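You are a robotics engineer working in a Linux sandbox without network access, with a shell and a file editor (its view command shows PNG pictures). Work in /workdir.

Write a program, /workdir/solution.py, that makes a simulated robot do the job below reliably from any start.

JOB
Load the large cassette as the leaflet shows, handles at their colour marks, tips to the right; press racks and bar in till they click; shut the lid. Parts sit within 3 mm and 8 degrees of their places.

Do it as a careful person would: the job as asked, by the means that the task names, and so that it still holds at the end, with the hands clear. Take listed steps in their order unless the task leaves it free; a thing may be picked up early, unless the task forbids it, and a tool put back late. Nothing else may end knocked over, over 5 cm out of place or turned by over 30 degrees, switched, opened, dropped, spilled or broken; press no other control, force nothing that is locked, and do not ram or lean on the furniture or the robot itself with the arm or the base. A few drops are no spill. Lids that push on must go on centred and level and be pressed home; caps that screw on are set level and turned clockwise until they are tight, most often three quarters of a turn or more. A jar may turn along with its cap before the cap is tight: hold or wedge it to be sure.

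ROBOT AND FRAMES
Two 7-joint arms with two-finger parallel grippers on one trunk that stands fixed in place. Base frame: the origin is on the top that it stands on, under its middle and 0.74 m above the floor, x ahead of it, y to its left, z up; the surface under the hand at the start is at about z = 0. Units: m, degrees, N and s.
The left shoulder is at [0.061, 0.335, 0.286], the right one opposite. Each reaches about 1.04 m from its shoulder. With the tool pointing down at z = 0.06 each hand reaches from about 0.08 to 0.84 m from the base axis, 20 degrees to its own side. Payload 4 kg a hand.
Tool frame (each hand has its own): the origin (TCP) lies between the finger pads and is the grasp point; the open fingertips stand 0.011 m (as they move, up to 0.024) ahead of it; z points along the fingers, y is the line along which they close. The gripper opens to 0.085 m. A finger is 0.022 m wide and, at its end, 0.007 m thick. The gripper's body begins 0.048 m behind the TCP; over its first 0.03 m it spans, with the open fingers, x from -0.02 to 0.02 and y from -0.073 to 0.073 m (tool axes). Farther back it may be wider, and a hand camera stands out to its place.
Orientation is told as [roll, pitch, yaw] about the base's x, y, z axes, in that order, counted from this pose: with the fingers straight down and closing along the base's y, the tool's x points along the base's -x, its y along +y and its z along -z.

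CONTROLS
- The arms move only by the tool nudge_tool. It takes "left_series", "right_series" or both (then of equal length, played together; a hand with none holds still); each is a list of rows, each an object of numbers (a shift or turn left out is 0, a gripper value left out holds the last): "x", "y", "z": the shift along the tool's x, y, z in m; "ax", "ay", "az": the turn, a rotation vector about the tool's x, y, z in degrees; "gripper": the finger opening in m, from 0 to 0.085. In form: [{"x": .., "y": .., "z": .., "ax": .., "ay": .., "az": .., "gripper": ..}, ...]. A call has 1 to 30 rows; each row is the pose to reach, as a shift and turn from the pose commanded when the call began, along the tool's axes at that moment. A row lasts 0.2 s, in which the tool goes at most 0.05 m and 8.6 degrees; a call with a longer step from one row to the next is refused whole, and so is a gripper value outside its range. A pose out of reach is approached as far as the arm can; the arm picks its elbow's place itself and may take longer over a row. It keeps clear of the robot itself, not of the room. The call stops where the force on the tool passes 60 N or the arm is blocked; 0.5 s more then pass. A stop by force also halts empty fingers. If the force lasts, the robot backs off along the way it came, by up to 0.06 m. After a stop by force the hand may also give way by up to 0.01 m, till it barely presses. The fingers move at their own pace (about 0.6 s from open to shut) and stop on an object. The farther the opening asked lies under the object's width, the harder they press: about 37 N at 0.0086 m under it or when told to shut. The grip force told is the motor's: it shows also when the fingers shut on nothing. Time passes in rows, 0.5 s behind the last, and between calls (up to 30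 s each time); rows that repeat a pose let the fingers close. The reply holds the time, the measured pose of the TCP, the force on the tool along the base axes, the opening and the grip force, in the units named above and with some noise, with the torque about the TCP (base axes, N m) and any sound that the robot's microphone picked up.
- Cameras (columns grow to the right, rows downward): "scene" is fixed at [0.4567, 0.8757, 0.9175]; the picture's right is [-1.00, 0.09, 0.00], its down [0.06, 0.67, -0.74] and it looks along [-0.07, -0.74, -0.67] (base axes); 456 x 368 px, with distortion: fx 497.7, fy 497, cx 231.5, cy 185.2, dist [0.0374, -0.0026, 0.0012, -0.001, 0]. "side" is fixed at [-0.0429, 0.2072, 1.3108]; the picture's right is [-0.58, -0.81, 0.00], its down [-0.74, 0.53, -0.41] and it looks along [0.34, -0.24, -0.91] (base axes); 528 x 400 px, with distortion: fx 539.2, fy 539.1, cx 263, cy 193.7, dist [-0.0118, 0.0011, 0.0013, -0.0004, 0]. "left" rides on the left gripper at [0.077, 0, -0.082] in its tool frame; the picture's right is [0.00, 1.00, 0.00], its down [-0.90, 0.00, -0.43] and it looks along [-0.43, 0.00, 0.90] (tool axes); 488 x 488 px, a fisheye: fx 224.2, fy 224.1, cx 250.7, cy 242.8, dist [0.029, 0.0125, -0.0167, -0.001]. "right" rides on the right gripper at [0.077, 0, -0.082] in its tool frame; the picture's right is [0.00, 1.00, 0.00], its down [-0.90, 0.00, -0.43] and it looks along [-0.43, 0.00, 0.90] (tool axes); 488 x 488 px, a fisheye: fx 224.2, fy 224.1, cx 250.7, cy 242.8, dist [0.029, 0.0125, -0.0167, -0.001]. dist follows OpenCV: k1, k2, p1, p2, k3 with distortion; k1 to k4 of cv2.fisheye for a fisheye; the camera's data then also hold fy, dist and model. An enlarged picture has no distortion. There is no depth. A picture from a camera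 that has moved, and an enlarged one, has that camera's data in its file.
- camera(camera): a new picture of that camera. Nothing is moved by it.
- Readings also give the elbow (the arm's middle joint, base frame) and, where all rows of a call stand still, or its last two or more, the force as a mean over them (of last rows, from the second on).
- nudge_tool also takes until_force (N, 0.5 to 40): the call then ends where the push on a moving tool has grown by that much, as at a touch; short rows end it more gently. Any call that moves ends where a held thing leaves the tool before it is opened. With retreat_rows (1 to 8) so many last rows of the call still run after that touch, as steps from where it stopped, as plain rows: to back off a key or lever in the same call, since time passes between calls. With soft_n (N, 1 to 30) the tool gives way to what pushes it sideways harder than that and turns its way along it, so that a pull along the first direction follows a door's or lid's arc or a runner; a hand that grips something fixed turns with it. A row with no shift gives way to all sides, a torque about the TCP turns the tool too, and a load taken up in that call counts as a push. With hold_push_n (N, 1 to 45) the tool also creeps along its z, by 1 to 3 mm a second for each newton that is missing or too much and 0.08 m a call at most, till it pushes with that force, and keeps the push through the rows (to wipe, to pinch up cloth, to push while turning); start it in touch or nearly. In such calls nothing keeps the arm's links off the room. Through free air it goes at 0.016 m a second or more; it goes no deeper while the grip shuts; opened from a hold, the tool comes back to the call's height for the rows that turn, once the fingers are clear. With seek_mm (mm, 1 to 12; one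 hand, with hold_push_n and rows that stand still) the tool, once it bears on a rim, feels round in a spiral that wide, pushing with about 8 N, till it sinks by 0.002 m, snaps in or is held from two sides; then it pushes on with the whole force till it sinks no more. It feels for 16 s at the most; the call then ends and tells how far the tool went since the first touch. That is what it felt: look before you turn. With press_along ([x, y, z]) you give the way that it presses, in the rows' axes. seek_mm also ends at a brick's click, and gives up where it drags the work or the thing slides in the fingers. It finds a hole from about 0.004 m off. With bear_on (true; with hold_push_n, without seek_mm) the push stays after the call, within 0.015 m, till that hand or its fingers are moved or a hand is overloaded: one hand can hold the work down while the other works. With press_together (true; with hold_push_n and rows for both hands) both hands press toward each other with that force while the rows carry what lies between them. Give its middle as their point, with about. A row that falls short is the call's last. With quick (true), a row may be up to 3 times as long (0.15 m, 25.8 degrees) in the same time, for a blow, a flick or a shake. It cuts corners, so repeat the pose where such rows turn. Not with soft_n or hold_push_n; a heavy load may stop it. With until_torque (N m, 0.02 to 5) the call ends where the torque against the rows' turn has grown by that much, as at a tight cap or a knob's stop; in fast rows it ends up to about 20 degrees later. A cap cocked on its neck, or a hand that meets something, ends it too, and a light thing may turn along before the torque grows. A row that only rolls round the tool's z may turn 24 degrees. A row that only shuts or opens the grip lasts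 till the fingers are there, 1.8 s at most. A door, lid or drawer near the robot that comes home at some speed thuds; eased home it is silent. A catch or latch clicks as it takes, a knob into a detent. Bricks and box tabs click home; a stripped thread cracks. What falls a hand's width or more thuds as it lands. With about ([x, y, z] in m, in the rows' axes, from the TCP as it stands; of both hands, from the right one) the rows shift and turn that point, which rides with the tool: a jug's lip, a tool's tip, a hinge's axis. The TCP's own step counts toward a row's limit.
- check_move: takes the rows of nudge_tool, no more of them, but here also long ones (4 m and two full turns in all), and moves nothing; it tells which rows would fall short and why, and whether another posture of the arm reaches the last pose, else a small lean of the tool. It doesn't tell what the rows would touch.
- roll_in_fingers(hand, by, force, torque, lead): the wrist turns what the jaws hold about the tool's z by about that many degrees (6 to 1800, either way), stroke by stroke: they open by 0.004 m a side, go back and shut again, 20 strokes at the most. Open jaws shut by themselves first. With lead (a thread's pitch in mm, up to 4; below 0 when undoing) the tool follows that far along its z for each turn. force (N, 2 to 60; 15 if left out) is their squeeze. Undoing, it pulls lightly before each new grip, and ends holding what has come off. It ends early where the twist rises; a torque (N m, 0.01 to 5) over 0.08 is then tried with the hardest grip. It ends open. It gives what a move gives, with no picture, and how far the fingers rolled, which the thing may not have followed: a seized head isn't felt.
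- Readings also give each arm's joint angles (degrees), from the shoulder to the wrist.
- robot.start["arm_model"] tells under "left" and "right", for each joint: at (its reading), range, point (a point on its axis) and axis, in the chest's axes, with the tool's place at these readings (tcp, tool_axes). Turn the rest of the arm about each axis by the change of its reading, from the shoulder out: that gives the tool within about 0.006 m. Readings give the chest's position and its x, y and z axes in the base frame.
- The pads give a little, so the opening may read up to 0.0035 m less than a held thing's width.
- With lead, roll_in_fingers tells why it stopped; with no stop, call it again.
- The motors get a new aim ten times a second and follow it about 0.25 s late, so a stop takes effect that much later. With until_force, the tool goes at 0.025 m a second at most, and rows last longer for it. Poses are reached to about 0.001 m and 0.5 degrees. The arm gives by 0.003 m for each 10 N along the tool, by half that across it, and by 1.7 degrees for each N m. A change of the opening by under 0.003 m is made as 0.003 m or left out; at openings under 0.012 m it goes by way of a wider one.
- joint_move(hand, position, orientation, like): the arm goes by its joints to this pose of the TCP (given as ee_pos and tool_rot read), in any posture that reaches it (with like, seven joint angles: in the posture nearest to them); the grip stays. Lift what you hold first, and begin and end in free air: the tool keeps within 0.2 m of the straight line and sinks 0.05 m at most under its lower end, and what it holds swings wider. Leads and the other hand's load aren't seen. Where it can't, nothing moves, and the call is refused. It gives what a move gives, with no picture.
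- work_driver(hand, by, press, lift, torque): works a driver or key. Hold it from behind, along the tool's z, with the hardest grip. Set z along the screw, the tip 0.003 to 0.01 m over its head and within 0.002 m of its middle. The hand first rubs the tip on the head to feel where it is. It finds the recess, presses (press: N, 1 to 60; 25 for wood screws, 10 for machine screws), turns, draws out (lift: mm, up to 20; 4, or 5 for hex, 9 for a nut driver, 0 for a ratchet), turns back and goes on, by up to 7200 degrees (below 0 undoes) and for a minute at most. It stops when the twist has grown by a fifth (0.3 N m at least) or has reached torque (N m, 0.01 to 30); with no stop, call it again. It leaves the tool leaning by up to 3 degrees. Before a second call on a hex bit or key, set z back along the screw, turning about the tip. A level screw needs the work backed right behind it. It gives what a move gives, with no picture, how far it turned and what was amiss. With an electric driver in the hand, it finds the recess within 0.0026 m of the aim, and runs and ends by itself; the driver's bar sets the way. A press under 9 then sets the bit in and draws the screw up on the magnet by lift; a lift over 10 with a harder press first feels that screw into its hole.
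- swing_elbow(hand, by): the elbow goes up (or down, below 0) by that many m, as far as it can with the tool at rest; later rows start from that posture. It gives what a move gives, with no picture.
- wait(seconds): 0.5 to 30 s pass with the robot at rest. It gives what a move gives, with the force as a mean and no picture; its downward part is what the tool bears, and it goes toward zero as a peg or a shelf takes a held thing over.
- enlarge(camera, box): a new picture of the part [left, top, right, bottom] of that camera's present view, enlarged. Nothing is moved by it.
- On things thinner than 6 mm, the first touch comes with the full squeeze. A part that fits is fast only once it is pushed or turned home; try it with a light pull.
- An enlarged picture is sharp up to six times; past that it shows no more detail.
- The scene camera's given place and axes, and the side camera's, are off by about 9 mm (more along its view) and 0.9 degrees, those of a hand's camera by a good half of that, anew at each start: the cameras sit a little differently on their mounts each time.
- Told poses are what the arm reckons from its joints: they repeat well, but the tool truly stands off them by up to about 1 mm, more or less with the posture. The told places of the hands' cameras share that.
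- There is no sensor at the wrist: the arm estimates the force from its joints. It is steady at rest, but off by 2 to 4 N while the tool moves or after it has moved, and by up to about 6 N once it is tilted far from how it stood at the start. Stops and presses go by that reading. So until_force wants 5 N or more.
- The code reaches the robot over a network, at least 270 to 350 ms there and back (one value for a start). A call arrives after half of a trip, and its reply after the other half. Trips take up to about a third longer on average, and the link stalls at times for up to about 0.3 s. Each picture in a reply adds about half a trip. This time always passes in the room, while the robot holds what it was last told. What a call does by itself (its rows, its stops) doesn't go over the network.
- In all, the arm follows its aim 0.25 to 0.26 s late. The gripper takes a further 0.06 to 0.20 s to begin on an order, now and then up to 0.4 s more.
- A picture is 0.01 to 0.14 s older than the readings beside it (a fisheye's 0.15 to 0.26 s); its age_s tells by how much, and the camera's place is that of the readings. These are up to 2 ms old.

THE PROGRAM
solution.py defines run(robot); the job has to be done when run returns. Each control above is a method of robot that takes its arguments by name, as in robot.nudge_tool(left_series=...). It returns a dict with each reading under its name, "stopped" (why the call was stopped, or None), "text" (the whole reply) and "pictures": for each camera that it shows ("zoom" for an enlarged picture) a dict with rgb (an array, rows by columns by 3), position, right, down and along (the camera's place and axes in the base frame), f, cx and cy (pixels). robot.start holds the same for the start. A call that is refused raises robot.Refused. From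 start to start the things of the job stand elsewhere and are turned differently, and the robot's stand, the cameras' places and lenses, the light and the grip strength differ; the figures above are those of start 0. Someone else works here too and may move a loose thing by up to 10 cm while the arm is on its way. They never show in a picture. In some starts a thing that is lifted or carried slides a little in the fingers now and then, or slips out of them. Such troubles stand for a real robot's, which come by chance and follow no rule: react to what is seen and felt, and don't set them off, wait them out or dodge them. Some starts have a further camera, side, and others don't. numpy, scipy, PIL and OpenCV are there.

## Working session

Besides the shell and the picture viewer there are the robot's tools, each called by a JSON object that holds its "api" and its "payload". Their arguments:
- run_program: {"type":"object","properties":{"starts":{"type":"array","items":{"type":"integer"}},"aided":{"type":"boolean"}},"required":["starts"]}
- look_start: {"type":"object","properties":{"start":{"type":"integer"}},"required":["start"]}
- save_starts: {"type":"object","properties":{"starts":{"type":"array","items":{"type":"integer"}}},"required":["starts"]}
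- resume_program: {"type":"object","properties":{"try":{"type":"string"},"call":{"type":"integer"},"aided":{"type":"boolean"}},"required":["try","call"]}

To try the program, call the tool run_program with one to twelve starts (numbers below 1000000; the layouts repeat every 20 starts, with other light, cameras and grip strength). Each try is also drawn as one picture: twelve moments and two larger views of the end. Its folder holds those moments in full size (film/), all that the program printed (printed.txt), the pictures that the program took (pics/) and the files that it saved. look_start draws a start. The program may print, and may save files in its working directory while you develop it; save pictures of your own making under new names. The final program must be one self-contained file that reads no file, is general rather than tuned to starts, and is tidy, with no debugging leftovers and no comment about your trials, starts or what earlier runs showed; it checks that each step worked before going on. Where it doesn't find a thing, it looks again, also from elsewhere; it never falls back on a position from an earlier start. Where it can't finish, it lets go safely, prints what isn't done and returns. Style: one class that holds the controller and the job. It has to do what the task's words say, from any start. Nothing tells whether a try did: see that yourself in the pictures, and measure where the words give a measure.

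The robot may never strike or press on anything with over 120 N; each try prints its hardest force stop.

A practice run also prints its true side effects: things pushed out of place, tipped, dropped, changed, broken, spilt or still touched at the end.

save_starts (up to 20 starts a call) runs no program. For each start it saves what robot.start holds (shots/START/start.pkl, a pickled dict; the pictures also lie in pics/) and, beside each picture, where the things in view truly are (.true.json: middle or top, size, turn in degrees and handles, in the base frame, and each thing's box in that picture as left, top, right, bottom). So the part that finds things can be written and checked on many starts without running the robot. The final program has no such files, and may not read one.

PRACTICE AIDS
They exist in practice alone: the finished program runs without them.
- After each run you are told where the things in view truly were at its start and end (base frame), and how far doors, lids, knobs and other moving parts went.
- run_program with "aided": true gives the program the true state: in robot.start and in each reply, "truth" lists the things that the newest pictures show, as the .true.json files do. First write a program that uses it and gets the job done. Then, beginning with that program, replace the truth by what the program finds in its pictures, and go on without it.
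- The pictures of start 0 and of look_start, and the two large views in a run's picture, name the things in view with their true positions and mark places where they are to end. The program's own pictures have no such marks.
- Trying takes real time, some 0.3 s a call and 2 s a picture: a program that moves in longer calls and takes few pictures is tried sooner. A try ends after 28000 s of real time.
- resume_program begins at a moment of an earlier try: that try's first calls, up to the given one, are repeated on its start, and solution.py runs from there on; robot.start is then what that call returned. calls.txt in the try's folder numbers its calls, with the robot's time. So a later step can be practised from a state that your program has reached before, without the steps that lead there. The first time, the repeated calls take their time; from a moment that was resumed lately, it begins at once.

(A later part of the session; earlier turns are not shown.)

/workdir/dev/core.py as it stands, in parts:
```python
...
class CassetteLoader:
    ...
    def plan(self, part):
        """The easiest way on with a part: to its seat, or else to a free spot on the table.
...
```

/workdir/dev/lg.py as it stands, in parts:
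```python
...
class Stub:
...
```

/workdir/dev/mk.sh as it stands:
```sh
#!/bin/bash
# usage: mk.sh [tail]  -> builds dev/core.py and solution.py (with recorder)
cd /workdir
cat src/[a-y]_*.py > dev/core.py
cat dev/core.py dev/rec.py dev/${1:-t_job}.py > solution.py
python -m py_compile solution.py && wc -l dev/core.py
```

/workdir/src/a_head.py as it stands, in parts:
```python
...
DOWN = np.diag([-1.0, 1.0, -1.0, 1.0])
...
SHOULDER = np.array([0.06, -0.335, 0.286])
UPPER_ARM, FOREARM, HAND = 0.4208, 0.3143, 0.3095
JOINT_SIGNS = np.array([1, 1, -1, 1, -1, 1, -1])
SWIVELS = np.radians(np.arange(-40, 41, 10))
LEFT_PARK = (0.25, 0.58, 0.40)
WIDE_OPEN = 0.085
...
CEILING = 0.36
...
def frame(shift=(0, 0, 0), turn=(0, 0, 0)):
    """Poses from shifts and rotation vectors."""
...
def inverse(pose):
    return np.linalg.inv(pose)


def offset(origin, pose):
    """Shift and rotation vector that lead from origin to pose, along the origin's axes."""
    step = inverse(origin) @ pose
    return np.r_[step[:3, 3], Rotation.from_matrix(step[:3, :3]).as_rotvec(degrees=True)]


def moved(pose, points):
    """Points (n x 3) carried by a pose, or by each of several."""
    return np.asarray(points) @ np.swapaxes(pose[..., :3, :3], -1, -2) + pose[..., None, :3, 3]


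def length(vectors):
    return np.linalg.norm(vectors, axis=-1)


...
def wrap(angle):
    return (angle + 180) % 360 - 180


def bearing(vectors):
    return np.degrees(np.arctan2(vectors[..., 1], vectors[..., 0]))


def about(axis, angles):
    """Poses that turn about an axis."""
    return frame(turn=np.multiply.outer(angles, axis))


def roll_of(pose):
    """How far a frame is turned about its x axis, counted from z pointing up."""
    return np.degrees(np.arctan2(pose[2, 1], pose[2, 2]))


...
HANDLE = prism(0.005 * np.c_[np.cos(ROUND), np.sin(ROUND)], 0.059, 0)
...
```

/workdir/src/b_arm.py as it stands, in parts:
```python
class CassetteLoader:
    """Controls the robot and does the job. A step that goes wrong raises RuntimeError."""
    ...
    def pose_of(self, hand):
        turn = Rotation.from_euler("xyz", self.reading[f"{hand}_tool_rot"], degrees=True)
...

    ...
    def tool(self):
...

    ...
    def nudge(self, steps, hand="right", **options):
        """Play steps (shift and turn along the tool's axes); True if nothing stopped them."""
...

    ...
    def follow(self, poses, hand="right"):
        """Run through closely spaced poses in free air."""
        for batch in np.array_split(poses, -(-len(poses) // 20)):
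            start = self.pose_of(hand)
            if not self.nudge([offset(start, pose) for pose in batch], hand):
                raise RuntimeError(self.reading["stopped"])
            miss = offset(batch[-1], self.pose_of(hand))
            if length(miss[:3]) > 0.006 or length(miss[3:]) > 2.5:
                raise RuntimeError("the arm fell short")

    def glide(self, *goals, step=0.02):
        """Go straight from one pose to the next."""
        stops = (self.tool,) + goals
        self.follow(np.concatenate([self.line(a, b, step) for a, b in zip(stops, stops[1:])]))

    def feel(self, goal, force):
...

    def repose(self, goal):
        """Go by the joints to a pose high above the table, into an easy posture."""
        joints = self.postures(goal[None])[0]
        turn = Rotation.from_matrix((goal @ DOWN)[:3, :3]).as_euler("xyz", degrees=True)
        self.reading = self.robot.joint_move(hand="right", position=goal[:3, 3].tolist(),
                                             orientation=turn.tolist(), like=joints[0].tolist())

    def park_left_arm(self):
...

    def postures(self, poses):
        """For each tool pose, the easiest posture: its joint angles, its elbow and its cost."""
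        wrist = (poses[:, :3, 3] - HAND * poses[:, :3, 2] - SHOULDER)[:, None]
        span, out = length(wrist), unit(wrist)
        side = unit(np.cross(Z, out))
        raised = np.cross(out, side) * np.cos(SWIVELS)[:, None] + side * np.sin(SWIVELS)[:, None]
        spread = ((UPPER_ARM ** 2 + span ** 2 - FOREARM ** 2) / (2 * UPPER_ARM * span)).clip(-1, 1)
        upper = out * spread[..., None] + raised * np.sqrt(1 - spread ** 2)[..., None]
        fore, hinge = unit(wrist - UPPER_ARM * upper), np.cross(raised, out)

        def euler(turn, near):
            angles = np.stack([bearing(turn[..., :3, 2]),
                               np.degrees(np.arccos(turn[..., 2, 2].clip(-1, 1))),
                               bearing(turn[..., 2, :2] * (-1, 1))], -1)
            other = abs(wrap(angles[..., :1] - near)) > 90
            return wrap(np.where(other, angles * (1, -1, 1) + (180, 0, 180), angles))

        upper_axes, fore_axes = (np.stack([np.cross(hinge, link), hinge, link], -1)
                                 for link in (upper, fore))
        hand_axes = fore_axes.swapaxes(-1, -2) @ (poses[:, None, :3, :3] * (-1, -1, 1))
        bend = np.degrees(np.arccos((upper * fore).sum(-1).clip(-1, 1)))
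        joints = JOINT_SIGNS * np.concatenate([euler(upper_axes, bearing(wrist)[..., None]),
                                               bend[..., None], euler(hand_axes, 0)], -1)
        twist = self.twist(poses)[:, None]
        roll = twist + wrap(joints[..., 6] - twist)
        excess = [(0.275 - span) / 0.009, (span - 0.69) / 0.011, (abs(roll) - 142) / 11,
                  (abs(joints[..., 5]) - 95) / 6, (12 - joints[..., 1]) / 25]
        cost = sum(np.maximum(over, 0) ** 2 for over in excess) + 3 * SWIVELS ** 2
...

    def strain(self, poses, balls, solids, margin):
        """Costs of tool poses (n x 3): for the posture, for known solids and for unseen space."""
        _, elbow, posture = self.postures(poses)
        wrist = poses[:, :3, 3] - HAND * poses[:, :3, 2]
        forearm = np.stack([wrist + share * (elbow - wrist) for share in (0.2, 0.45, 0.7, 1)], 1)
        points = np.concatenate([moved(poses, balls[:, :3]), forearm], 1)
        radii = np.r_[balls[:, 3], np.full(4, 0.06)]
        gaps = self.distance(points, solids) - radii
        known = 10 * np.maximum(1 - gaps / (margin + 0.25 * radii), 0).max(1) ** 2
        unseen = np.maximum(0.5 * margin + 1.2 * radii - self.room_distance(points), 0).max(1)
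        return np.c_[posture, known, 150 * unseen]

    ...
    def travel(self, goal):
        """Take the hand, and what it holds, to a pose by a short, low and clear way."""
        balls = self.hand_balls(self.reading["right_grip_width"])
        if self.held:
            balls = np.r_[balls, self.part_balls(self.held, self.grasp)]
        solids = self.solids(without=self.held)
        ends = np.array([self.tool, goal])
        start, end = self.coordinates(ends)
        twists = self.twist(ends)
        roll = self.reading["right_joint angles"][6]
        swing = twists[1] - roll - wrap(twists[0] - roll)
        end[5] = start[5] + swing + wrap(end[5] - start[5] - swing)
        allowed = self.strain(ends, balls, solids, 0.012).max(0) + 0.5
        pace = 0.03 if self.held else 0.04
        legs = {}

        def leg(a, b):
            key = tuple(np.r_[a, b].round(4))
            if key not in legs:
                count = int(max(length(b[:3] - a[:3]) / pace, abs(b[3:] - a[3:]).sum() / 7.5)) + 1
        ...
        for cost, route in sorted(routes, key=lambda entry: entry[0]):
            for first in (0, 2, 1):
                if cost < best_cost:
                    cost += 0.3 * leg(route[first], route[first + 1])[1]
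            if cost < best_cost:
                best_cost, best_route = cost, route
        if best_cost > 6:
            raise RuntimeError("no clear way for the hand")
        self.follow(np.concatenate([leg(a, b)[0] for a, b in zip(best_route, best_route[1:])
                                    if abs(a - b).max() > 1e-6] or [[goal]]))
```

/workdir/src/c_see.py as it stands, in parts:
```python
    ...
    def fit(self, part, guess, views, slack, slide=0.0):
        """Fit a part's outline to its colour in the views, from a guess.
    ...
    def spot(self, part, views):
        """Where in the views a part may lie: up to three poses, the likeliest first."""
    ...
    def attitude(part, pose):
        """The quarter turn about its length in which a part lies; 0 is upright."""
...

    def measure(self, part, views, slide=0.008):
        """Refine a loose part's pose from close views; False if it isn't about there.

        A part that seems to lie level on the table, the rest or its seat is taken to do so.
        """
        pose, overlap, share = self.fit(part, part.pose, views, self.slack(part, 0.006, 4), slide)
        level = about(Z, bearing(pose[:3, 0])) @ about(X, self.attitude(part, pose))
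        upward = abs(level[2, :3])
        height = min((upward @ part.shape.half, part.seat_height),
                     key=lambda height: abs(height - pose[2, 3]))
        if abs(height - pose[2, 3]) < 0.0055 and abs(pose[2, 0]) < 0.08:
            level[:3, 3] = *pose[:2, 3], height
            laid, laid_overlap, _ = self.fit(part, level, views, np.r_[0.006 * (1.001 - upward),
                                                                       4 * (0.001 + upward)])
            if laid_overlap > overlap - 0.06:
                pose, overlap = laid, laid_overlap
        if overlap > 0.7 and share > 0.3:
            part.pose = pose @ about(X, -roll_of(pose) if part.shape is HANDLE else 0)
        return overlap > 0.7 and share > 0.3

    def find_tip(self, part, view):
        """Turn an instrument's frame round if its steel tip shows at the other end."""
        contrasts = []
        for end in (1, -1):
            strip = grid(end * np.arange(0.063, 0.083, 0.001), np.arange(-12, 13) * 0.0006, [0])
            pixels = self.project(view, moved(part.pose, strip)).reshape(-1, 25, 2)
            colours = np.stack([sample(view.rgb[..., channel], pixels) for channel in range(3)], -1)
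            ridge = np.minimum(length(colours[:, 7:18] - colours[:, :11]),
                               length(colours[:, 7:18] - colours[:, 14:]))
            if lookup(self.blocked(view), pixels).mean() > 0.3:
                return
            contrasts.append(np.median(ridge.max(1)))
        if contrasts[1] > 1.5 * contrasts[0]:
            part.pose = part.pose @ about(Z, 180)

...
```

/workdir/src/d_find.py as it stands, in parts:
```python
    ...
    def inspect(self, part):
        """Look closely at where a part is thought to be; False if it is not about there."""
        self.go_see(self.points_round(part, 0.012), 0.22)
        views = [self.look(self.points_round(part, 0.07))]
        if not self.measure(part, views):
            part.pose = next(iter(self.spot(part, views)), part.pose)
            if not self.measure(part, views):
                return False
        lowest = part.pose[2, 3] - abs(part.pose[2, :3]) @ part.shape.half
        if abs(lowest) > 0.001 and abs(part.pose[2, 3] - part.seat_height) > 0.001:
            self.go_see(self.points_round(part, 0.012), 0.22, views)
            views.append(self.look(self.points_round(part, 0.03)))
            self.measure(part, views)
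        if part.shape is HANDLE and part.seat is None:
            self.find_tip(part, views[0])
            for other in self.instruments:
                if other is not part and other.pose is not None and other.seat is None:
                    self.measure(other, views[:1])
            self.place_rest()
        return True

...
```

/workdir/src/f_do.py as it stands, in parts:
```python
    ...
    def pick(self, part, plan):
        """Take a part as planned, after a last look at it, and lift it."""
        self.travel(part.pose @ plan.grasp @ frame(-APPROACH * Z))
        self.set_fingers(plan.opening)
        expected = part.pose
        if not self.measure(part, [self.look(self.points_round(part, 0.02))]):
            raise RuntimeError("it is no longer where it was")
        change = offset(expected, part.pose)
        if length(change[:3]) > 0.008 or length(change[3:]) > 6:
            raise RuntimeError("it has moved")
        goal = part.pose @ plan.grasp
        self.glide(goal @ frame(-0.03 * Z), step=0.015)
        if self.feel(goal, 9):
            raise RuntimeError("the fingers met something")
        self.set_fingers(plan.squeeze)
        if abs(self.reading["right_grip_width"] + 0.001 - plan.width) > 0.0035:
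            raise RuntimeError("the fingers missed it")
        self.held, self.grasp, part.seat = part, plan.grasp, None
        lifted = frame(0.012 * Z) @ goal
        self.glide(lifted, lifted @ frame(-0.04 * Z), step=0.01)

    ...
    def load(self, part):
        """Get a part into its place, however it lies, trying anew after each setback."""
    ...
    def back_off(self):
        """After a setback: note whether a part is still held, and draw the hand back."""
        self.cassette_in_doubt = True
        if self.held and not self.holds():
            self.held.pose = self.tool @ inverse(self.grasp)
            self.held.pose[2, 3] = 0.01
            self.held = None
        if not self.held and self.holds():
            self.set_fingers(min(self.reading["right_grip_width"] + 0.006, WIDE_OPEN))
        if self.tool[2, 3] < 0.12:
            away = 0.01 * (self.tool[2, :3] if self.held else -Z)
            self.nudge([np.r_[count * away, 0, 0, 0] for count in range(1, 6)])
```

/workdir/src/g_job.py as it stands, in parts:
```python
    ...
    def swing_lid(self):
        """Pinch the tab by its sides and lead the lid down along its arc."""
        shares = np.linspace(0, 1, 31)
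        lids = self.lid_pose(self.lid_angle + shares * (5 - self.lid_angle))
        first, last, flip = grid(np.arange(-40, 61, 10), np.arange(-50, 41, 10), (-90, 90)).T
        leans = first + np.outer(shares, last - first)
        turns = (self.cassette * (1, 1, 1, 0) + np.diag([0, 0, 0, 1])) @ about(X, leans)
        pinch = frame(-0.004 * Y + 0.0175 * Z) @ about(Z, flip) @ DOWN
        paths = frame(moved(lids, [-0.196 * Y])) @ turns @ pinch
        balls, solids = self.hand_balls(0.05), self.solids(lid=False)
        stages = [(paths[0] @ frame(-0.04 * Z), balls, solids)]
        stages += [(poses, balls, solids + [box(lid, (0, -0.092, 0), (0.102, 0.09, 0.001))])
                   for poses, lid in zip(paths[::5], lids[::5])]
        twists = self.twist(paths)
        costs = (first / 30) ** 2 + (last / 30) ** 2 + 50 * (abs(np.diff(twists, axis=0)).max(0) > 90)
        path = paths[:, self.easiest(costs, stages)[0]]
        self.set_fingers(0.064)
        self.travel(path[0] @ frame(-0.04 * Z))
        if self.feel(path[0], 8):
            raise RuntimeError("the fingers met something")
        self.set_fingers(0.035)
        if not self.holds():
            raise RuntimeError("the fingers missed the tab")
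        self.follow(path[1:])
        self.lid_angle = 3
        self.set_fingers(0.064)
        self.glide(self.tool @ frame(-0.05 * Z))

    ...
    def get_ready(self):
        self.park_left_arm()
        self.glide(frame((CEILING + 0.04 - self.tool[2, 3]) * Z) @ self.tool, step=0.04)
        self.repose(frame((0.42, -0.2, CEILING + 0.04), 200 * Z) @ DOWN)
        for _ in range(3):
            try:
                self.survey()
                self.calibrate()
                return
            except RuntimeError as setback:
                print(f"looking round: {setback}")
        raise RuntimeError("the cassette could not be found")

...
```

```bash
cd /workdir; python - <<'EOF'
import pickle
d=pickle.load(open('/workdir/shots/0/start.pkl','rb')); print(d['arm_model']['right']['range'])
s=open('/workdir/src/b_arm.py').read()
i=s.index('    def postures('); j=s.index('    def strain(')
s=s[:i]+'''    def postures(self, poses):
        """For each tool pose, the posture with the elbow up: its joint angles, elbow and cost."""
        wrist = poses[:, :3, 3] - HAND * poses[:, :3, 2] - SHOULDER
        span, heading = length(wrist), bearing(wrist)
        spread, bend = (np.degrees(np.arccos(np.clip(cosine, -1, 1))) for cosine in (
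            (UPPER_ARM ** 2 + span ** 2 - FOREARM ** 2) / (2 * UPPER_ARM * span),
            (span ** 2 - UPPER_ARM ** 2 - FOREARM ** 2) / (2 * UPPER_ARM * FOREARM)))
        stoop = np.degrees(np.arccos(wrist[:, 2] / span)) - spread
        upper = about(Z, heading) @ about(Y, stoop)
        hand = inverse(upper @ about(Y, bend)) @ poses * (-1, -1, 1, 1)
        swivel, flex = -bearing(hand[:, :3, 2]), np.degrees(np.arccos(hand[:, 2, 2].clip(-1, 1)))
        twist = self.twist(poses)
        roll = twist + wrap(-bearing(hand[:, 2, :2] * (-1, 1)) - twist)
        excess = [(0.275 - span) / 0.009, (span - 0.69) / 0.011, (abs(swivel) - 100) / 15,
                  (22 - flex) / 5, (flex - 95) / 6, (abs(roll) - 142) / 11, (12 - stoop) / 25]
        return (np.c_[heading, stoop, 0 * span, bend, swivel, flex, roll],
                SHOULDER + UPPER_ARM * upper[:, :3, 2],
                sum(np.maximum(over, 0) ** 2 for over in excess))

'''+s[j:]
s=s.replace('''        for batch in np.array_split(poses, -(-len(poses) // 20)):
            start = self.pose_of(hand)
            if not self.nudge([offset(start, pose) for pose in batch], hand):
                raise RuntimeError(self.reading["stopped"])
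            miss = offset(batch[-1], self.pose_of(hand))
            if length(miss[:3]) > 0.006 or length(miss[3:]) > 2.5:
                raise RuntimeError("the arm fell short")
''','''        start = self.pose_of(hand)
        if not self.nudge([offset(start, pose) for pose in poses], hand):
            raise RuntimeError(self.reading["stopped"])
        miss = offset(poses[-1], self.pose_of(hand))
        if length(miss[:3]) > 0.006 or length(miss[3:]) > 2.5:
            raise RuntimeError("the arm fell short")

    def raise_elbow(self):
        """Swing the elbow back up if it has drifted to one side."""
        if length(self.postures(self.tool[None])[1][0] - self.reading["right_elbow"]) > 0.07:
            self.reading = self.robot.swing_elbow(hand="right", by=0.3)
''')
s=s.replace('"""Run through closely spaced poses in free air."""','"""Run through up to 30 closely spaced poses in free air."""')
s=s.replace('''        self.follow(np.concatenate([leg(a, b)[0] for a, b in zip(best_route, best_route[1:])
                                    if abs(a - b).max() > 1e-6] or [[goal]]))''','''        poses = np.concatenate([leg(a, b)[0] for a, b in zip(best_route, best_route[1:])
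                                if abs(a - b).max() > 1e-6] or [[goal]])
        for batch in np.array_split(poses, -(-len(poses) // 15)):
            self.follow(batch)
            self.raise_elbow()''')
s=s.replace('''        roll = self.reading["right_joint angles"][6]
        swing = twists[1] - roll - wrap(twists[0] - roll)
''','''        rolls = self.postures(ends)[0][:, 6]
        laps = 360 * round((self.reading["right_joint angles"][6] - rolls[0]) / 360)
        swing = twists[1] - twists[0] - laps
''')
s=s.replace('''    def repose(self, goal):
        """Go by the joints to a pose high above the table, into an easy posture."""
        joints = self.postures(goal[None])[0]
        turn = Rotation.from_matrix((goal @ DOWN)[:3, :3]).as_euler("xyz", degrees=True)
        self.reading = self.robot.joint_move(hand="right", position=goal[:3, 3].tolist(),
                                             orientation=turn.tolist(), like=joints[0].tolist())
''','''    def go_home(self):
        """Rise above everything, then go by the joints into an easy posture."""
        self.travel(frame((HOME[2] - self.tool[2, 3]) * Z) @ self.tool)
        joints = self.postures(frame([HOME], 180 * Z) @ DOWN)[0][0]
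        self.reading = self.robot.joint_move(hand="right", position=list(HOME),
                                             orientation=[0, 0, 180], like=joints.tolist())
''')
open('/workdir/src/b_arm.py','w').write(s)
s=open('/workdir/src/a_head.py').read()
s=s.replace('''JOINT_SIGNS = np.array([1, 1, -1, 1, -1, 1, -1])
SWIVELS = np.radians(np.arange(-40, 41, 10))
''','''HOME = (0.42, -0.2, 0.40)
''')
open('/workdir/src/a_head.py','w').write(s)

s=open('/workdir/src/g_job.py').read()
s=s.replace('''        self.glide(frame((CEILING + 0.04 - self.tool[2, 3]) * Z) @ self.tool, step=0.04)
        self.repose(frame((0.42, -0.2, CEILING + 0.04), 200 * Z) @ DOWN)
''','''        self.go_home()
''')
s=s.replace("np.linspace(0, 1, 31)","np.linspace(0, 1, 26)")
open('/workdir/src/g_job.py','w').write(s)

s=open('/workdir/src/f_do.py').read()
s=s.replace("""            self.held.pose = self.tool @ inverse(self.grasp)
            self.held.pose[2, 3] = 0.01
            self.held = None""","""            last = self.tool @ inverse(self.grasp)
            self.held.pose = frame((*last[:2, 3], 0.01), bearing(last[:3, 0]) * Z)
            self.held = None""")
s=s.replace("""+ 0.001 - plan.width) > 0.0035""","""+ 0.0004 - plan.width) > 0.0024""")
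s=s.replace("""            try:
                if self.held:
""","""            try:
                if self.reading["right_joint angles"][5] < 0:
                    self.go_home()
                if self.held:
""")
open('/workdir/src/f_do.py','w').write(s)

s=open('/workdir/src/c_see.py').read()
i=s.index('    def measure('); j=s.index('    def find_tip(')
s=s[:i]+'''    def measure(self, part, views, search=False):
        """Refine a loose part's pose from close views; False if it isn't about there.

        A part that seems to lie level on the table, the rest or its seat is taken to do so.
        """
        slack = self.slack(part, 0.006, 4)
        pose, overlap, share = self.fit(part, part.pose, views, slack, 0.008)
        for guess in self.spot(part, views)[:1] if search and overlap < 0.9 else ():
            rival = self.fit(part, guess, views, slack)
            if rival[1] > overlap + 0.03:
                pose, overlap, share = rival
        level = about(Z, bearing(pose[:3, 0])) @ about(X, self.attitude(part, pose))
        upward = abs(level[2, :3])
        height = min((upward @ part.shape.half, part.seat_height),
                     key=lambda height: abs(height - pose[2, 3]))
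        if (abs(height - pose[2, 3]) < 0.0055 and abs(pose[2, 0]) < 0.08
                or self.lowest(part, pose) < -0.003):
            level[:3, 3] = *pose[:2, 3], height
            laid = self.fit(part, level, views, np.r_[0.006 * (1.001 - upward), 4 * (upward + 0.001)])
            if laid[1] > overlap - 0.06 or self.lowest(part, pose) < -0.003:
                pose, overlap, share = laid
        if overlap > 0.7 and share > 0.3:
            part.pose = pose @ about(X, -roll_of(pose) if part.shape is HANDLE else 0)
        return overlap > 0.7 and share > 0.3

    @staticmethod
    def lowest(part, pose):
        return moved(pose, part.shape.vertices)[:, 2].min()

'''+s[j:]
open('/workdir/src/c_see.py','w').write(s)
s=open('/workdir/src/d_find.py').read()
s=s.replace('''        if not self.measure(part, views):
            part.pose = next(iter(self.spot(part, views)), part.pose)
            if not self.measure(part, views):
                return False
        lowest = part.pose[2, 3] - abs(part.pose[2, :3]) @ part.shape.half
        if abs(lowest) > 0.001 and abs(part.pose[2, 3] - part.seat_height) > 0.001:''','''        if not self.measure(part, views, search=True):
            return False
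        if min(abs(self.lowest(part, part.pose)), abs(part.pose[2, 3] - part.seat_height)) > 1e-4:''')
open('/workdir/src/d_find.py','w').write(s)
EOF
dev/mk.sh; cd dev; cat > t7.py <<'EOF'
from lg import *
log=load('008',0); s=CassetteLoader(Stub(log[0][2]))
for n in (15,17,19,21,23,25):
    s.reading=log[n][2]; print(s.postures(s.tool[None])[0].round(0), np.round(s.reading['right_joint angles']), s.postures(s.tool[None])[1].round(3), s.reading['right_elbow'])
for k in (0,4,9):
    d=pickle.load(open(f'../shots/{k}/start.pkl','rb')); s=CassetteLoader(Stub(d)); print(s.twist(s.tool), s.postures(s.tool[None])[0].round(0), d['right_joint angles'])
EOF
python t7.py;  python t6.py 0 9 14 17 19 | grep -v "bla\|blu"
```

```text
[[-175.0, 175.0], [-126.0, 126.0], [-175.0, 175.0], [2.0, 145.0], [-175.0, 175.0], [-117.0, 117.0], [-175.0, 175.0]]
1388 dev/core.py
[[  37.   -2.    0.  114.   -0.   68. -108.]] [  15.   -2.  -20.  114.   -1.   68. -105.] [[ 0.049 -0.344  0.707]] [0.0462, -0.34, 0.7057]
[[ 25.   3.   0. 109.  -0.  68.   5.]] [ 10.   3. -15. 109.   1.  68.   5.] [[ 0.079 -0.326  0.706]] [0.082, -0.332, 0.706]
[[ 23.   3.   0. 109.   0.  68. 107.]] [  4.   3. -18. 109.   1.  68. 107.] [[ 0.08  -0.327  0.706]] [0.0829, -0.3342, 0.706]
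[[ 16.   6.   0. 125.  -0.  49.  74.]] [  3.   6. -13. 125.   2.  49.  73.] [[ 0.103 -0.323  0.704]] [0.106, -0.3329, 0.7041]
[[-16.  14.   0. 127.   0.  40.  46.]] [-12.  14.   6. 127.  -2.  40.  49.] [[ 0.155 -0.362  0.695]] [0.156, -0.3569, 0.695]
[[  7.  27.   0. 122.  18.  33.  68.]] [  5.  27.  -2. 122.  20.  33.  67.] [[ 0.248 -0.311  0.661]] [0.2489, -0.3191, 0.6619]
-178.48009421532322 [[  -2.   24.    0.   85.    0.   70. -179.]] [32.6, 31.9, 57.2, 86.6, -27.2, 76.3, -152.9]
-151.02955769934607 [[ -29.   24.    0.   76.   -0.   79. -151.]] [-6.1, 27.2, 38.6, 76.8, -16.8, 81.7, -136.0]
-145.30150443709056 [[ -35.   11.    0.   89.   -0.   80. -145.]] [-15.4, 11.9, 25.4, 88.9, -5.2, 80.3, -138.8]
start 0 rest True map 0.1s
   fir 0.0 [0.41 -0.36 lean 10 tw 85] ASIDE r18 [0.58 -0.15 lean 62 tw 113]0.1s
   red 7.6 [0.28 0.03 lean 10 tw 49] ASIDE r0 [0.51 -0.15 lean 10 tw 76]1.2s
   pur 7.8 [0.30 0.05 lean 10 tw 51] ASIDE r0 [0.51 -0.10 lean 10 tw -97]1.1s
start 9 rest True map 0.1s
   fir 2.0 [0.17 -0.56 lean 10 tw 67] ASIDE r18 [0.68 -0.29 lean 62 tw 97]0.1s
   sec 9.2 [0.19 -0.39 lean 30 tw -18] ASIDE r90 [0.24 -0.18 lean 30 tw -34]0.1s
   sec 0.0 [0.23 -0.16 lean 10 tw 24] ASIDE r18 [0.68 -0.29 lean 62 tw 97]0.1s
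start 14 rest True map 0.1s
   fir 8.0 [0.23 -0.33 lean 20 tw 3] ASIDE r-90 [0.45 -0.10 lean 20 tw -13]0.1s
   fir 0.0 [0.44 -0.12 lean 10 tw -97] ASIDE r-18 [0.54 -0.34 lean 62 tw -108]0.1s
   sec 4.2 [0.30 -0.23 lean 10 tw -73] ASIDE r-18 [0.63 -0.29 lean 62 tw -93]0.1s
start 17 rest True map 0.1s
   fir 0.3 [0.28 -0.45 lean 10 tw -45] ASIDE r-18 [0.64 -0.30 lean 62 tw -91]0.1s
   sec 9.2 [0.20 -0.21 lean 20 tw 33] ASIDE r-90 [0.33 -0.03 lean 20 tw -27]0.1s
   sec 0.0 [0.30 -0.02 lean 10 tw 46] ASIDE r-18 [0.64 -0.30 lean 62 tw -91]0.1s
   hol 12.2 [0.50 -0.36 lean 30 tw 4] ASIDE r0 [0.33 -0.03 lean 30 tw -35]0.2s
start 19 rest True map 0.2s
   fir 8.0 [0.14 -0.58 lean 20 tw -73] ASIDE r90 [0.37 -0.03 lean 20 tw 37]0.1s
   fir 0.0 [0.39 -0.03 lean 10 tw -38] ASIDE r18 [0.58 -0.33 lean 62 tw 117]0.1s
   sec 0.0 [0.38 -0.53 lean 10 tw -73] ASIDE r-18 [0.52 -0.58 lean 62 tw -119]0.1s
   hol 4.2 [0.14 -0.47 lean 30 tw 19][0.29 -0.31 lean 30 tw -2]0.1s
```

```bash
cd /workdir; python - <<'EOF'
s=open('/workdir/src/b_arm.py').read()
s=s.replace("(abs(roll) - 142) / 11","(abs(roll) - 140) / 17")
s=s.replace('''        self.travel(frame((HOME[2] - self.tool[2, 3]) * Z) @ self.tool)
''','''        if self.tool[2, 3] < 0.22:
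            self.travel(frame((0.25 - self.tool[2, 3]) * Z) @ self.tool)
        self.glide(frame((HOME[2] - self.tool[2, 3]) * Z) @ self.tool, step=0.04)
''')
open('/workdir/src/b_arm.py','w').write(s)
EOF
dev/mk.sh; cat > dev/tr.sh <<'EOF'
#!/bin/bash
# tr.sh RUN START [grep-pattern]
f=/workdir/runs/$1_start$2/trace.txt
if [ -z "$3" ]; then grep -v "enlarge\|camera" $f | cut -c1-200; else grep -n -E "$3" $f | cut -c1-220; fi
EOF
chmod +x dev/tr.sh
```

```text
1390 dev/core.py
```

{"api": "run_program", "payload": {"starts": [0], "aided": true}}

```text
start 0: the program ran to its end; ended at 368 s after 187 calls; force stops 0; side effects: cs spatula is still touched; picture: runs/010_start0/film.png
truly, at the start (base frame, m): large steel cassette middle [0.323, -0.176, 0.018], turned 4.0 degrees; blue mirror middle [0.37, 0.057, 0.019], turned -66.0 degrees; yellow probe middle [0.427, 0.087, 0.019], turned -66.0 degrees; red scaler middle [0.28, 0.022, 0.019], turned -66.0 degrees; green plugger middle [0.397, 0.074, 0.019], turned -66.0 degrees; purple burnisher middle [0.309, 0.035, 0.019], turned -66.0 degrees; black spatula middle [0.34, 0.045, 0.019], turned -66.0 degrees; notched rack middle [0.3, -0.308, 0.009], turned -90.0 degrees; notched rack middle [0.408, -0.374, 0.006], turned -90.0 degrees; orange holding bar middle [0.285, -0.437, 0.005], turned -87.0 degrees; leaflet middle [0.622, 0.156, 0.133], turned -79.0 degrees; large cassette lid middle [0.314, -0.049, 0.125], turned to 112.0 degrees (shut 0.0, open 112.0); instrument rest middle [0.347, 0.067, 0.01], turned -66.0 degrees; mouth prop middle [0.35, -0.7, 0.129], turned 110.0 degrees; red waste tray middle [0.28, 0.31, 0.014], turned -90.0 degrees; ultraviolet cabinet door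 middle [0.433, -0.774, 0.237], turned to 0.0 degrees (shut 0.0, open 110.0)
truly, at the end (base frame, m): large steel cassette middle [0.323, -0.176, 0.018], turned 4.0 degrees; blue mirror middle [0.373, 0.056, 0.019], turned -66.0 degrees; yellow probe middle [0.43, 0.086, 0.019], turned -66.0 degrees; red scaler middle [0.283, 0.022, 0.019], turned -66.0 degrees; green plugger middle [0.4, 0.073, 0.019], turned -66.0 degrees; purple burnisher middle [0.312, 0.035, 0.019], turned -66.0 degrees; black spatula middle [0.335, -0.217, 0.129], turned 5.0 degrees; notched rack middle [0.286, -0.178, 0.015], turned 4.0 degrees; notched rack middle [0.36, -0.173, 0.015], turned -176.0 degrees; orange holding bar middle [0.285, -0.437, 0.005], turned -87.0 degrees; large cassette lid middle [0.314, -0.049, 0.125], turned to 112.0 degrees (shut 0.0, open 112.0); green trap lid middle [0.29, 0.5, 0.107], turned -90.0 degrees; instrument rest middle [0.35, 0.066, 0.01], turned -66.0 degrees; suction trap middle [0.29, 0.5, 0.049], turned -90.0 degrees
truly, parts that move: large cassette lid turns from 0 (shut) to 112 (open) degrees: 112 at the start, 112 to 112 on the way, 112 at the end; ultraviolet cabinet door turns from 0 (shut) to 110 (open) degrees: 0 at the start, 0 to 0 on the way, 0 at the end
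first rack: stopped in row 6 (right hand): the held thing left the tool; the commanded pose is now the measured one
first rack: the fingers missed it
black instrument: it has moved
black instrument: the fingers met something
black instrument: it is not in the fingers as it should be
black instrument: it is not in the fingers as it should be
black instrument: it is not in the fingers as it should be
black instrument: it is not in the fingers as it should be
black instrument: it is not in the fingers as it should be
black instrument: it is not in the fingers as it should be
black instrument: it is not in the fingers as it should be
Traceback (most recent call last):
  File "solution.py", line 1449, in run
    s.do_job()
    ~~~~~~~~^^
  File "solution.py", line 1388, in do_job
    self.load(part)
    ~~~~~~~~~^^^^^^
  File "solution.py", line 1433, in g
    try: r = f(self, *a, **k)
             ~^^^^^^^^^^^^^^^
  File "solution.py", line 1283, in load
    raise RuntimeError(f"the {part.name} could not be put in place")
RuntimeError: the black instrument could not be put in place
```

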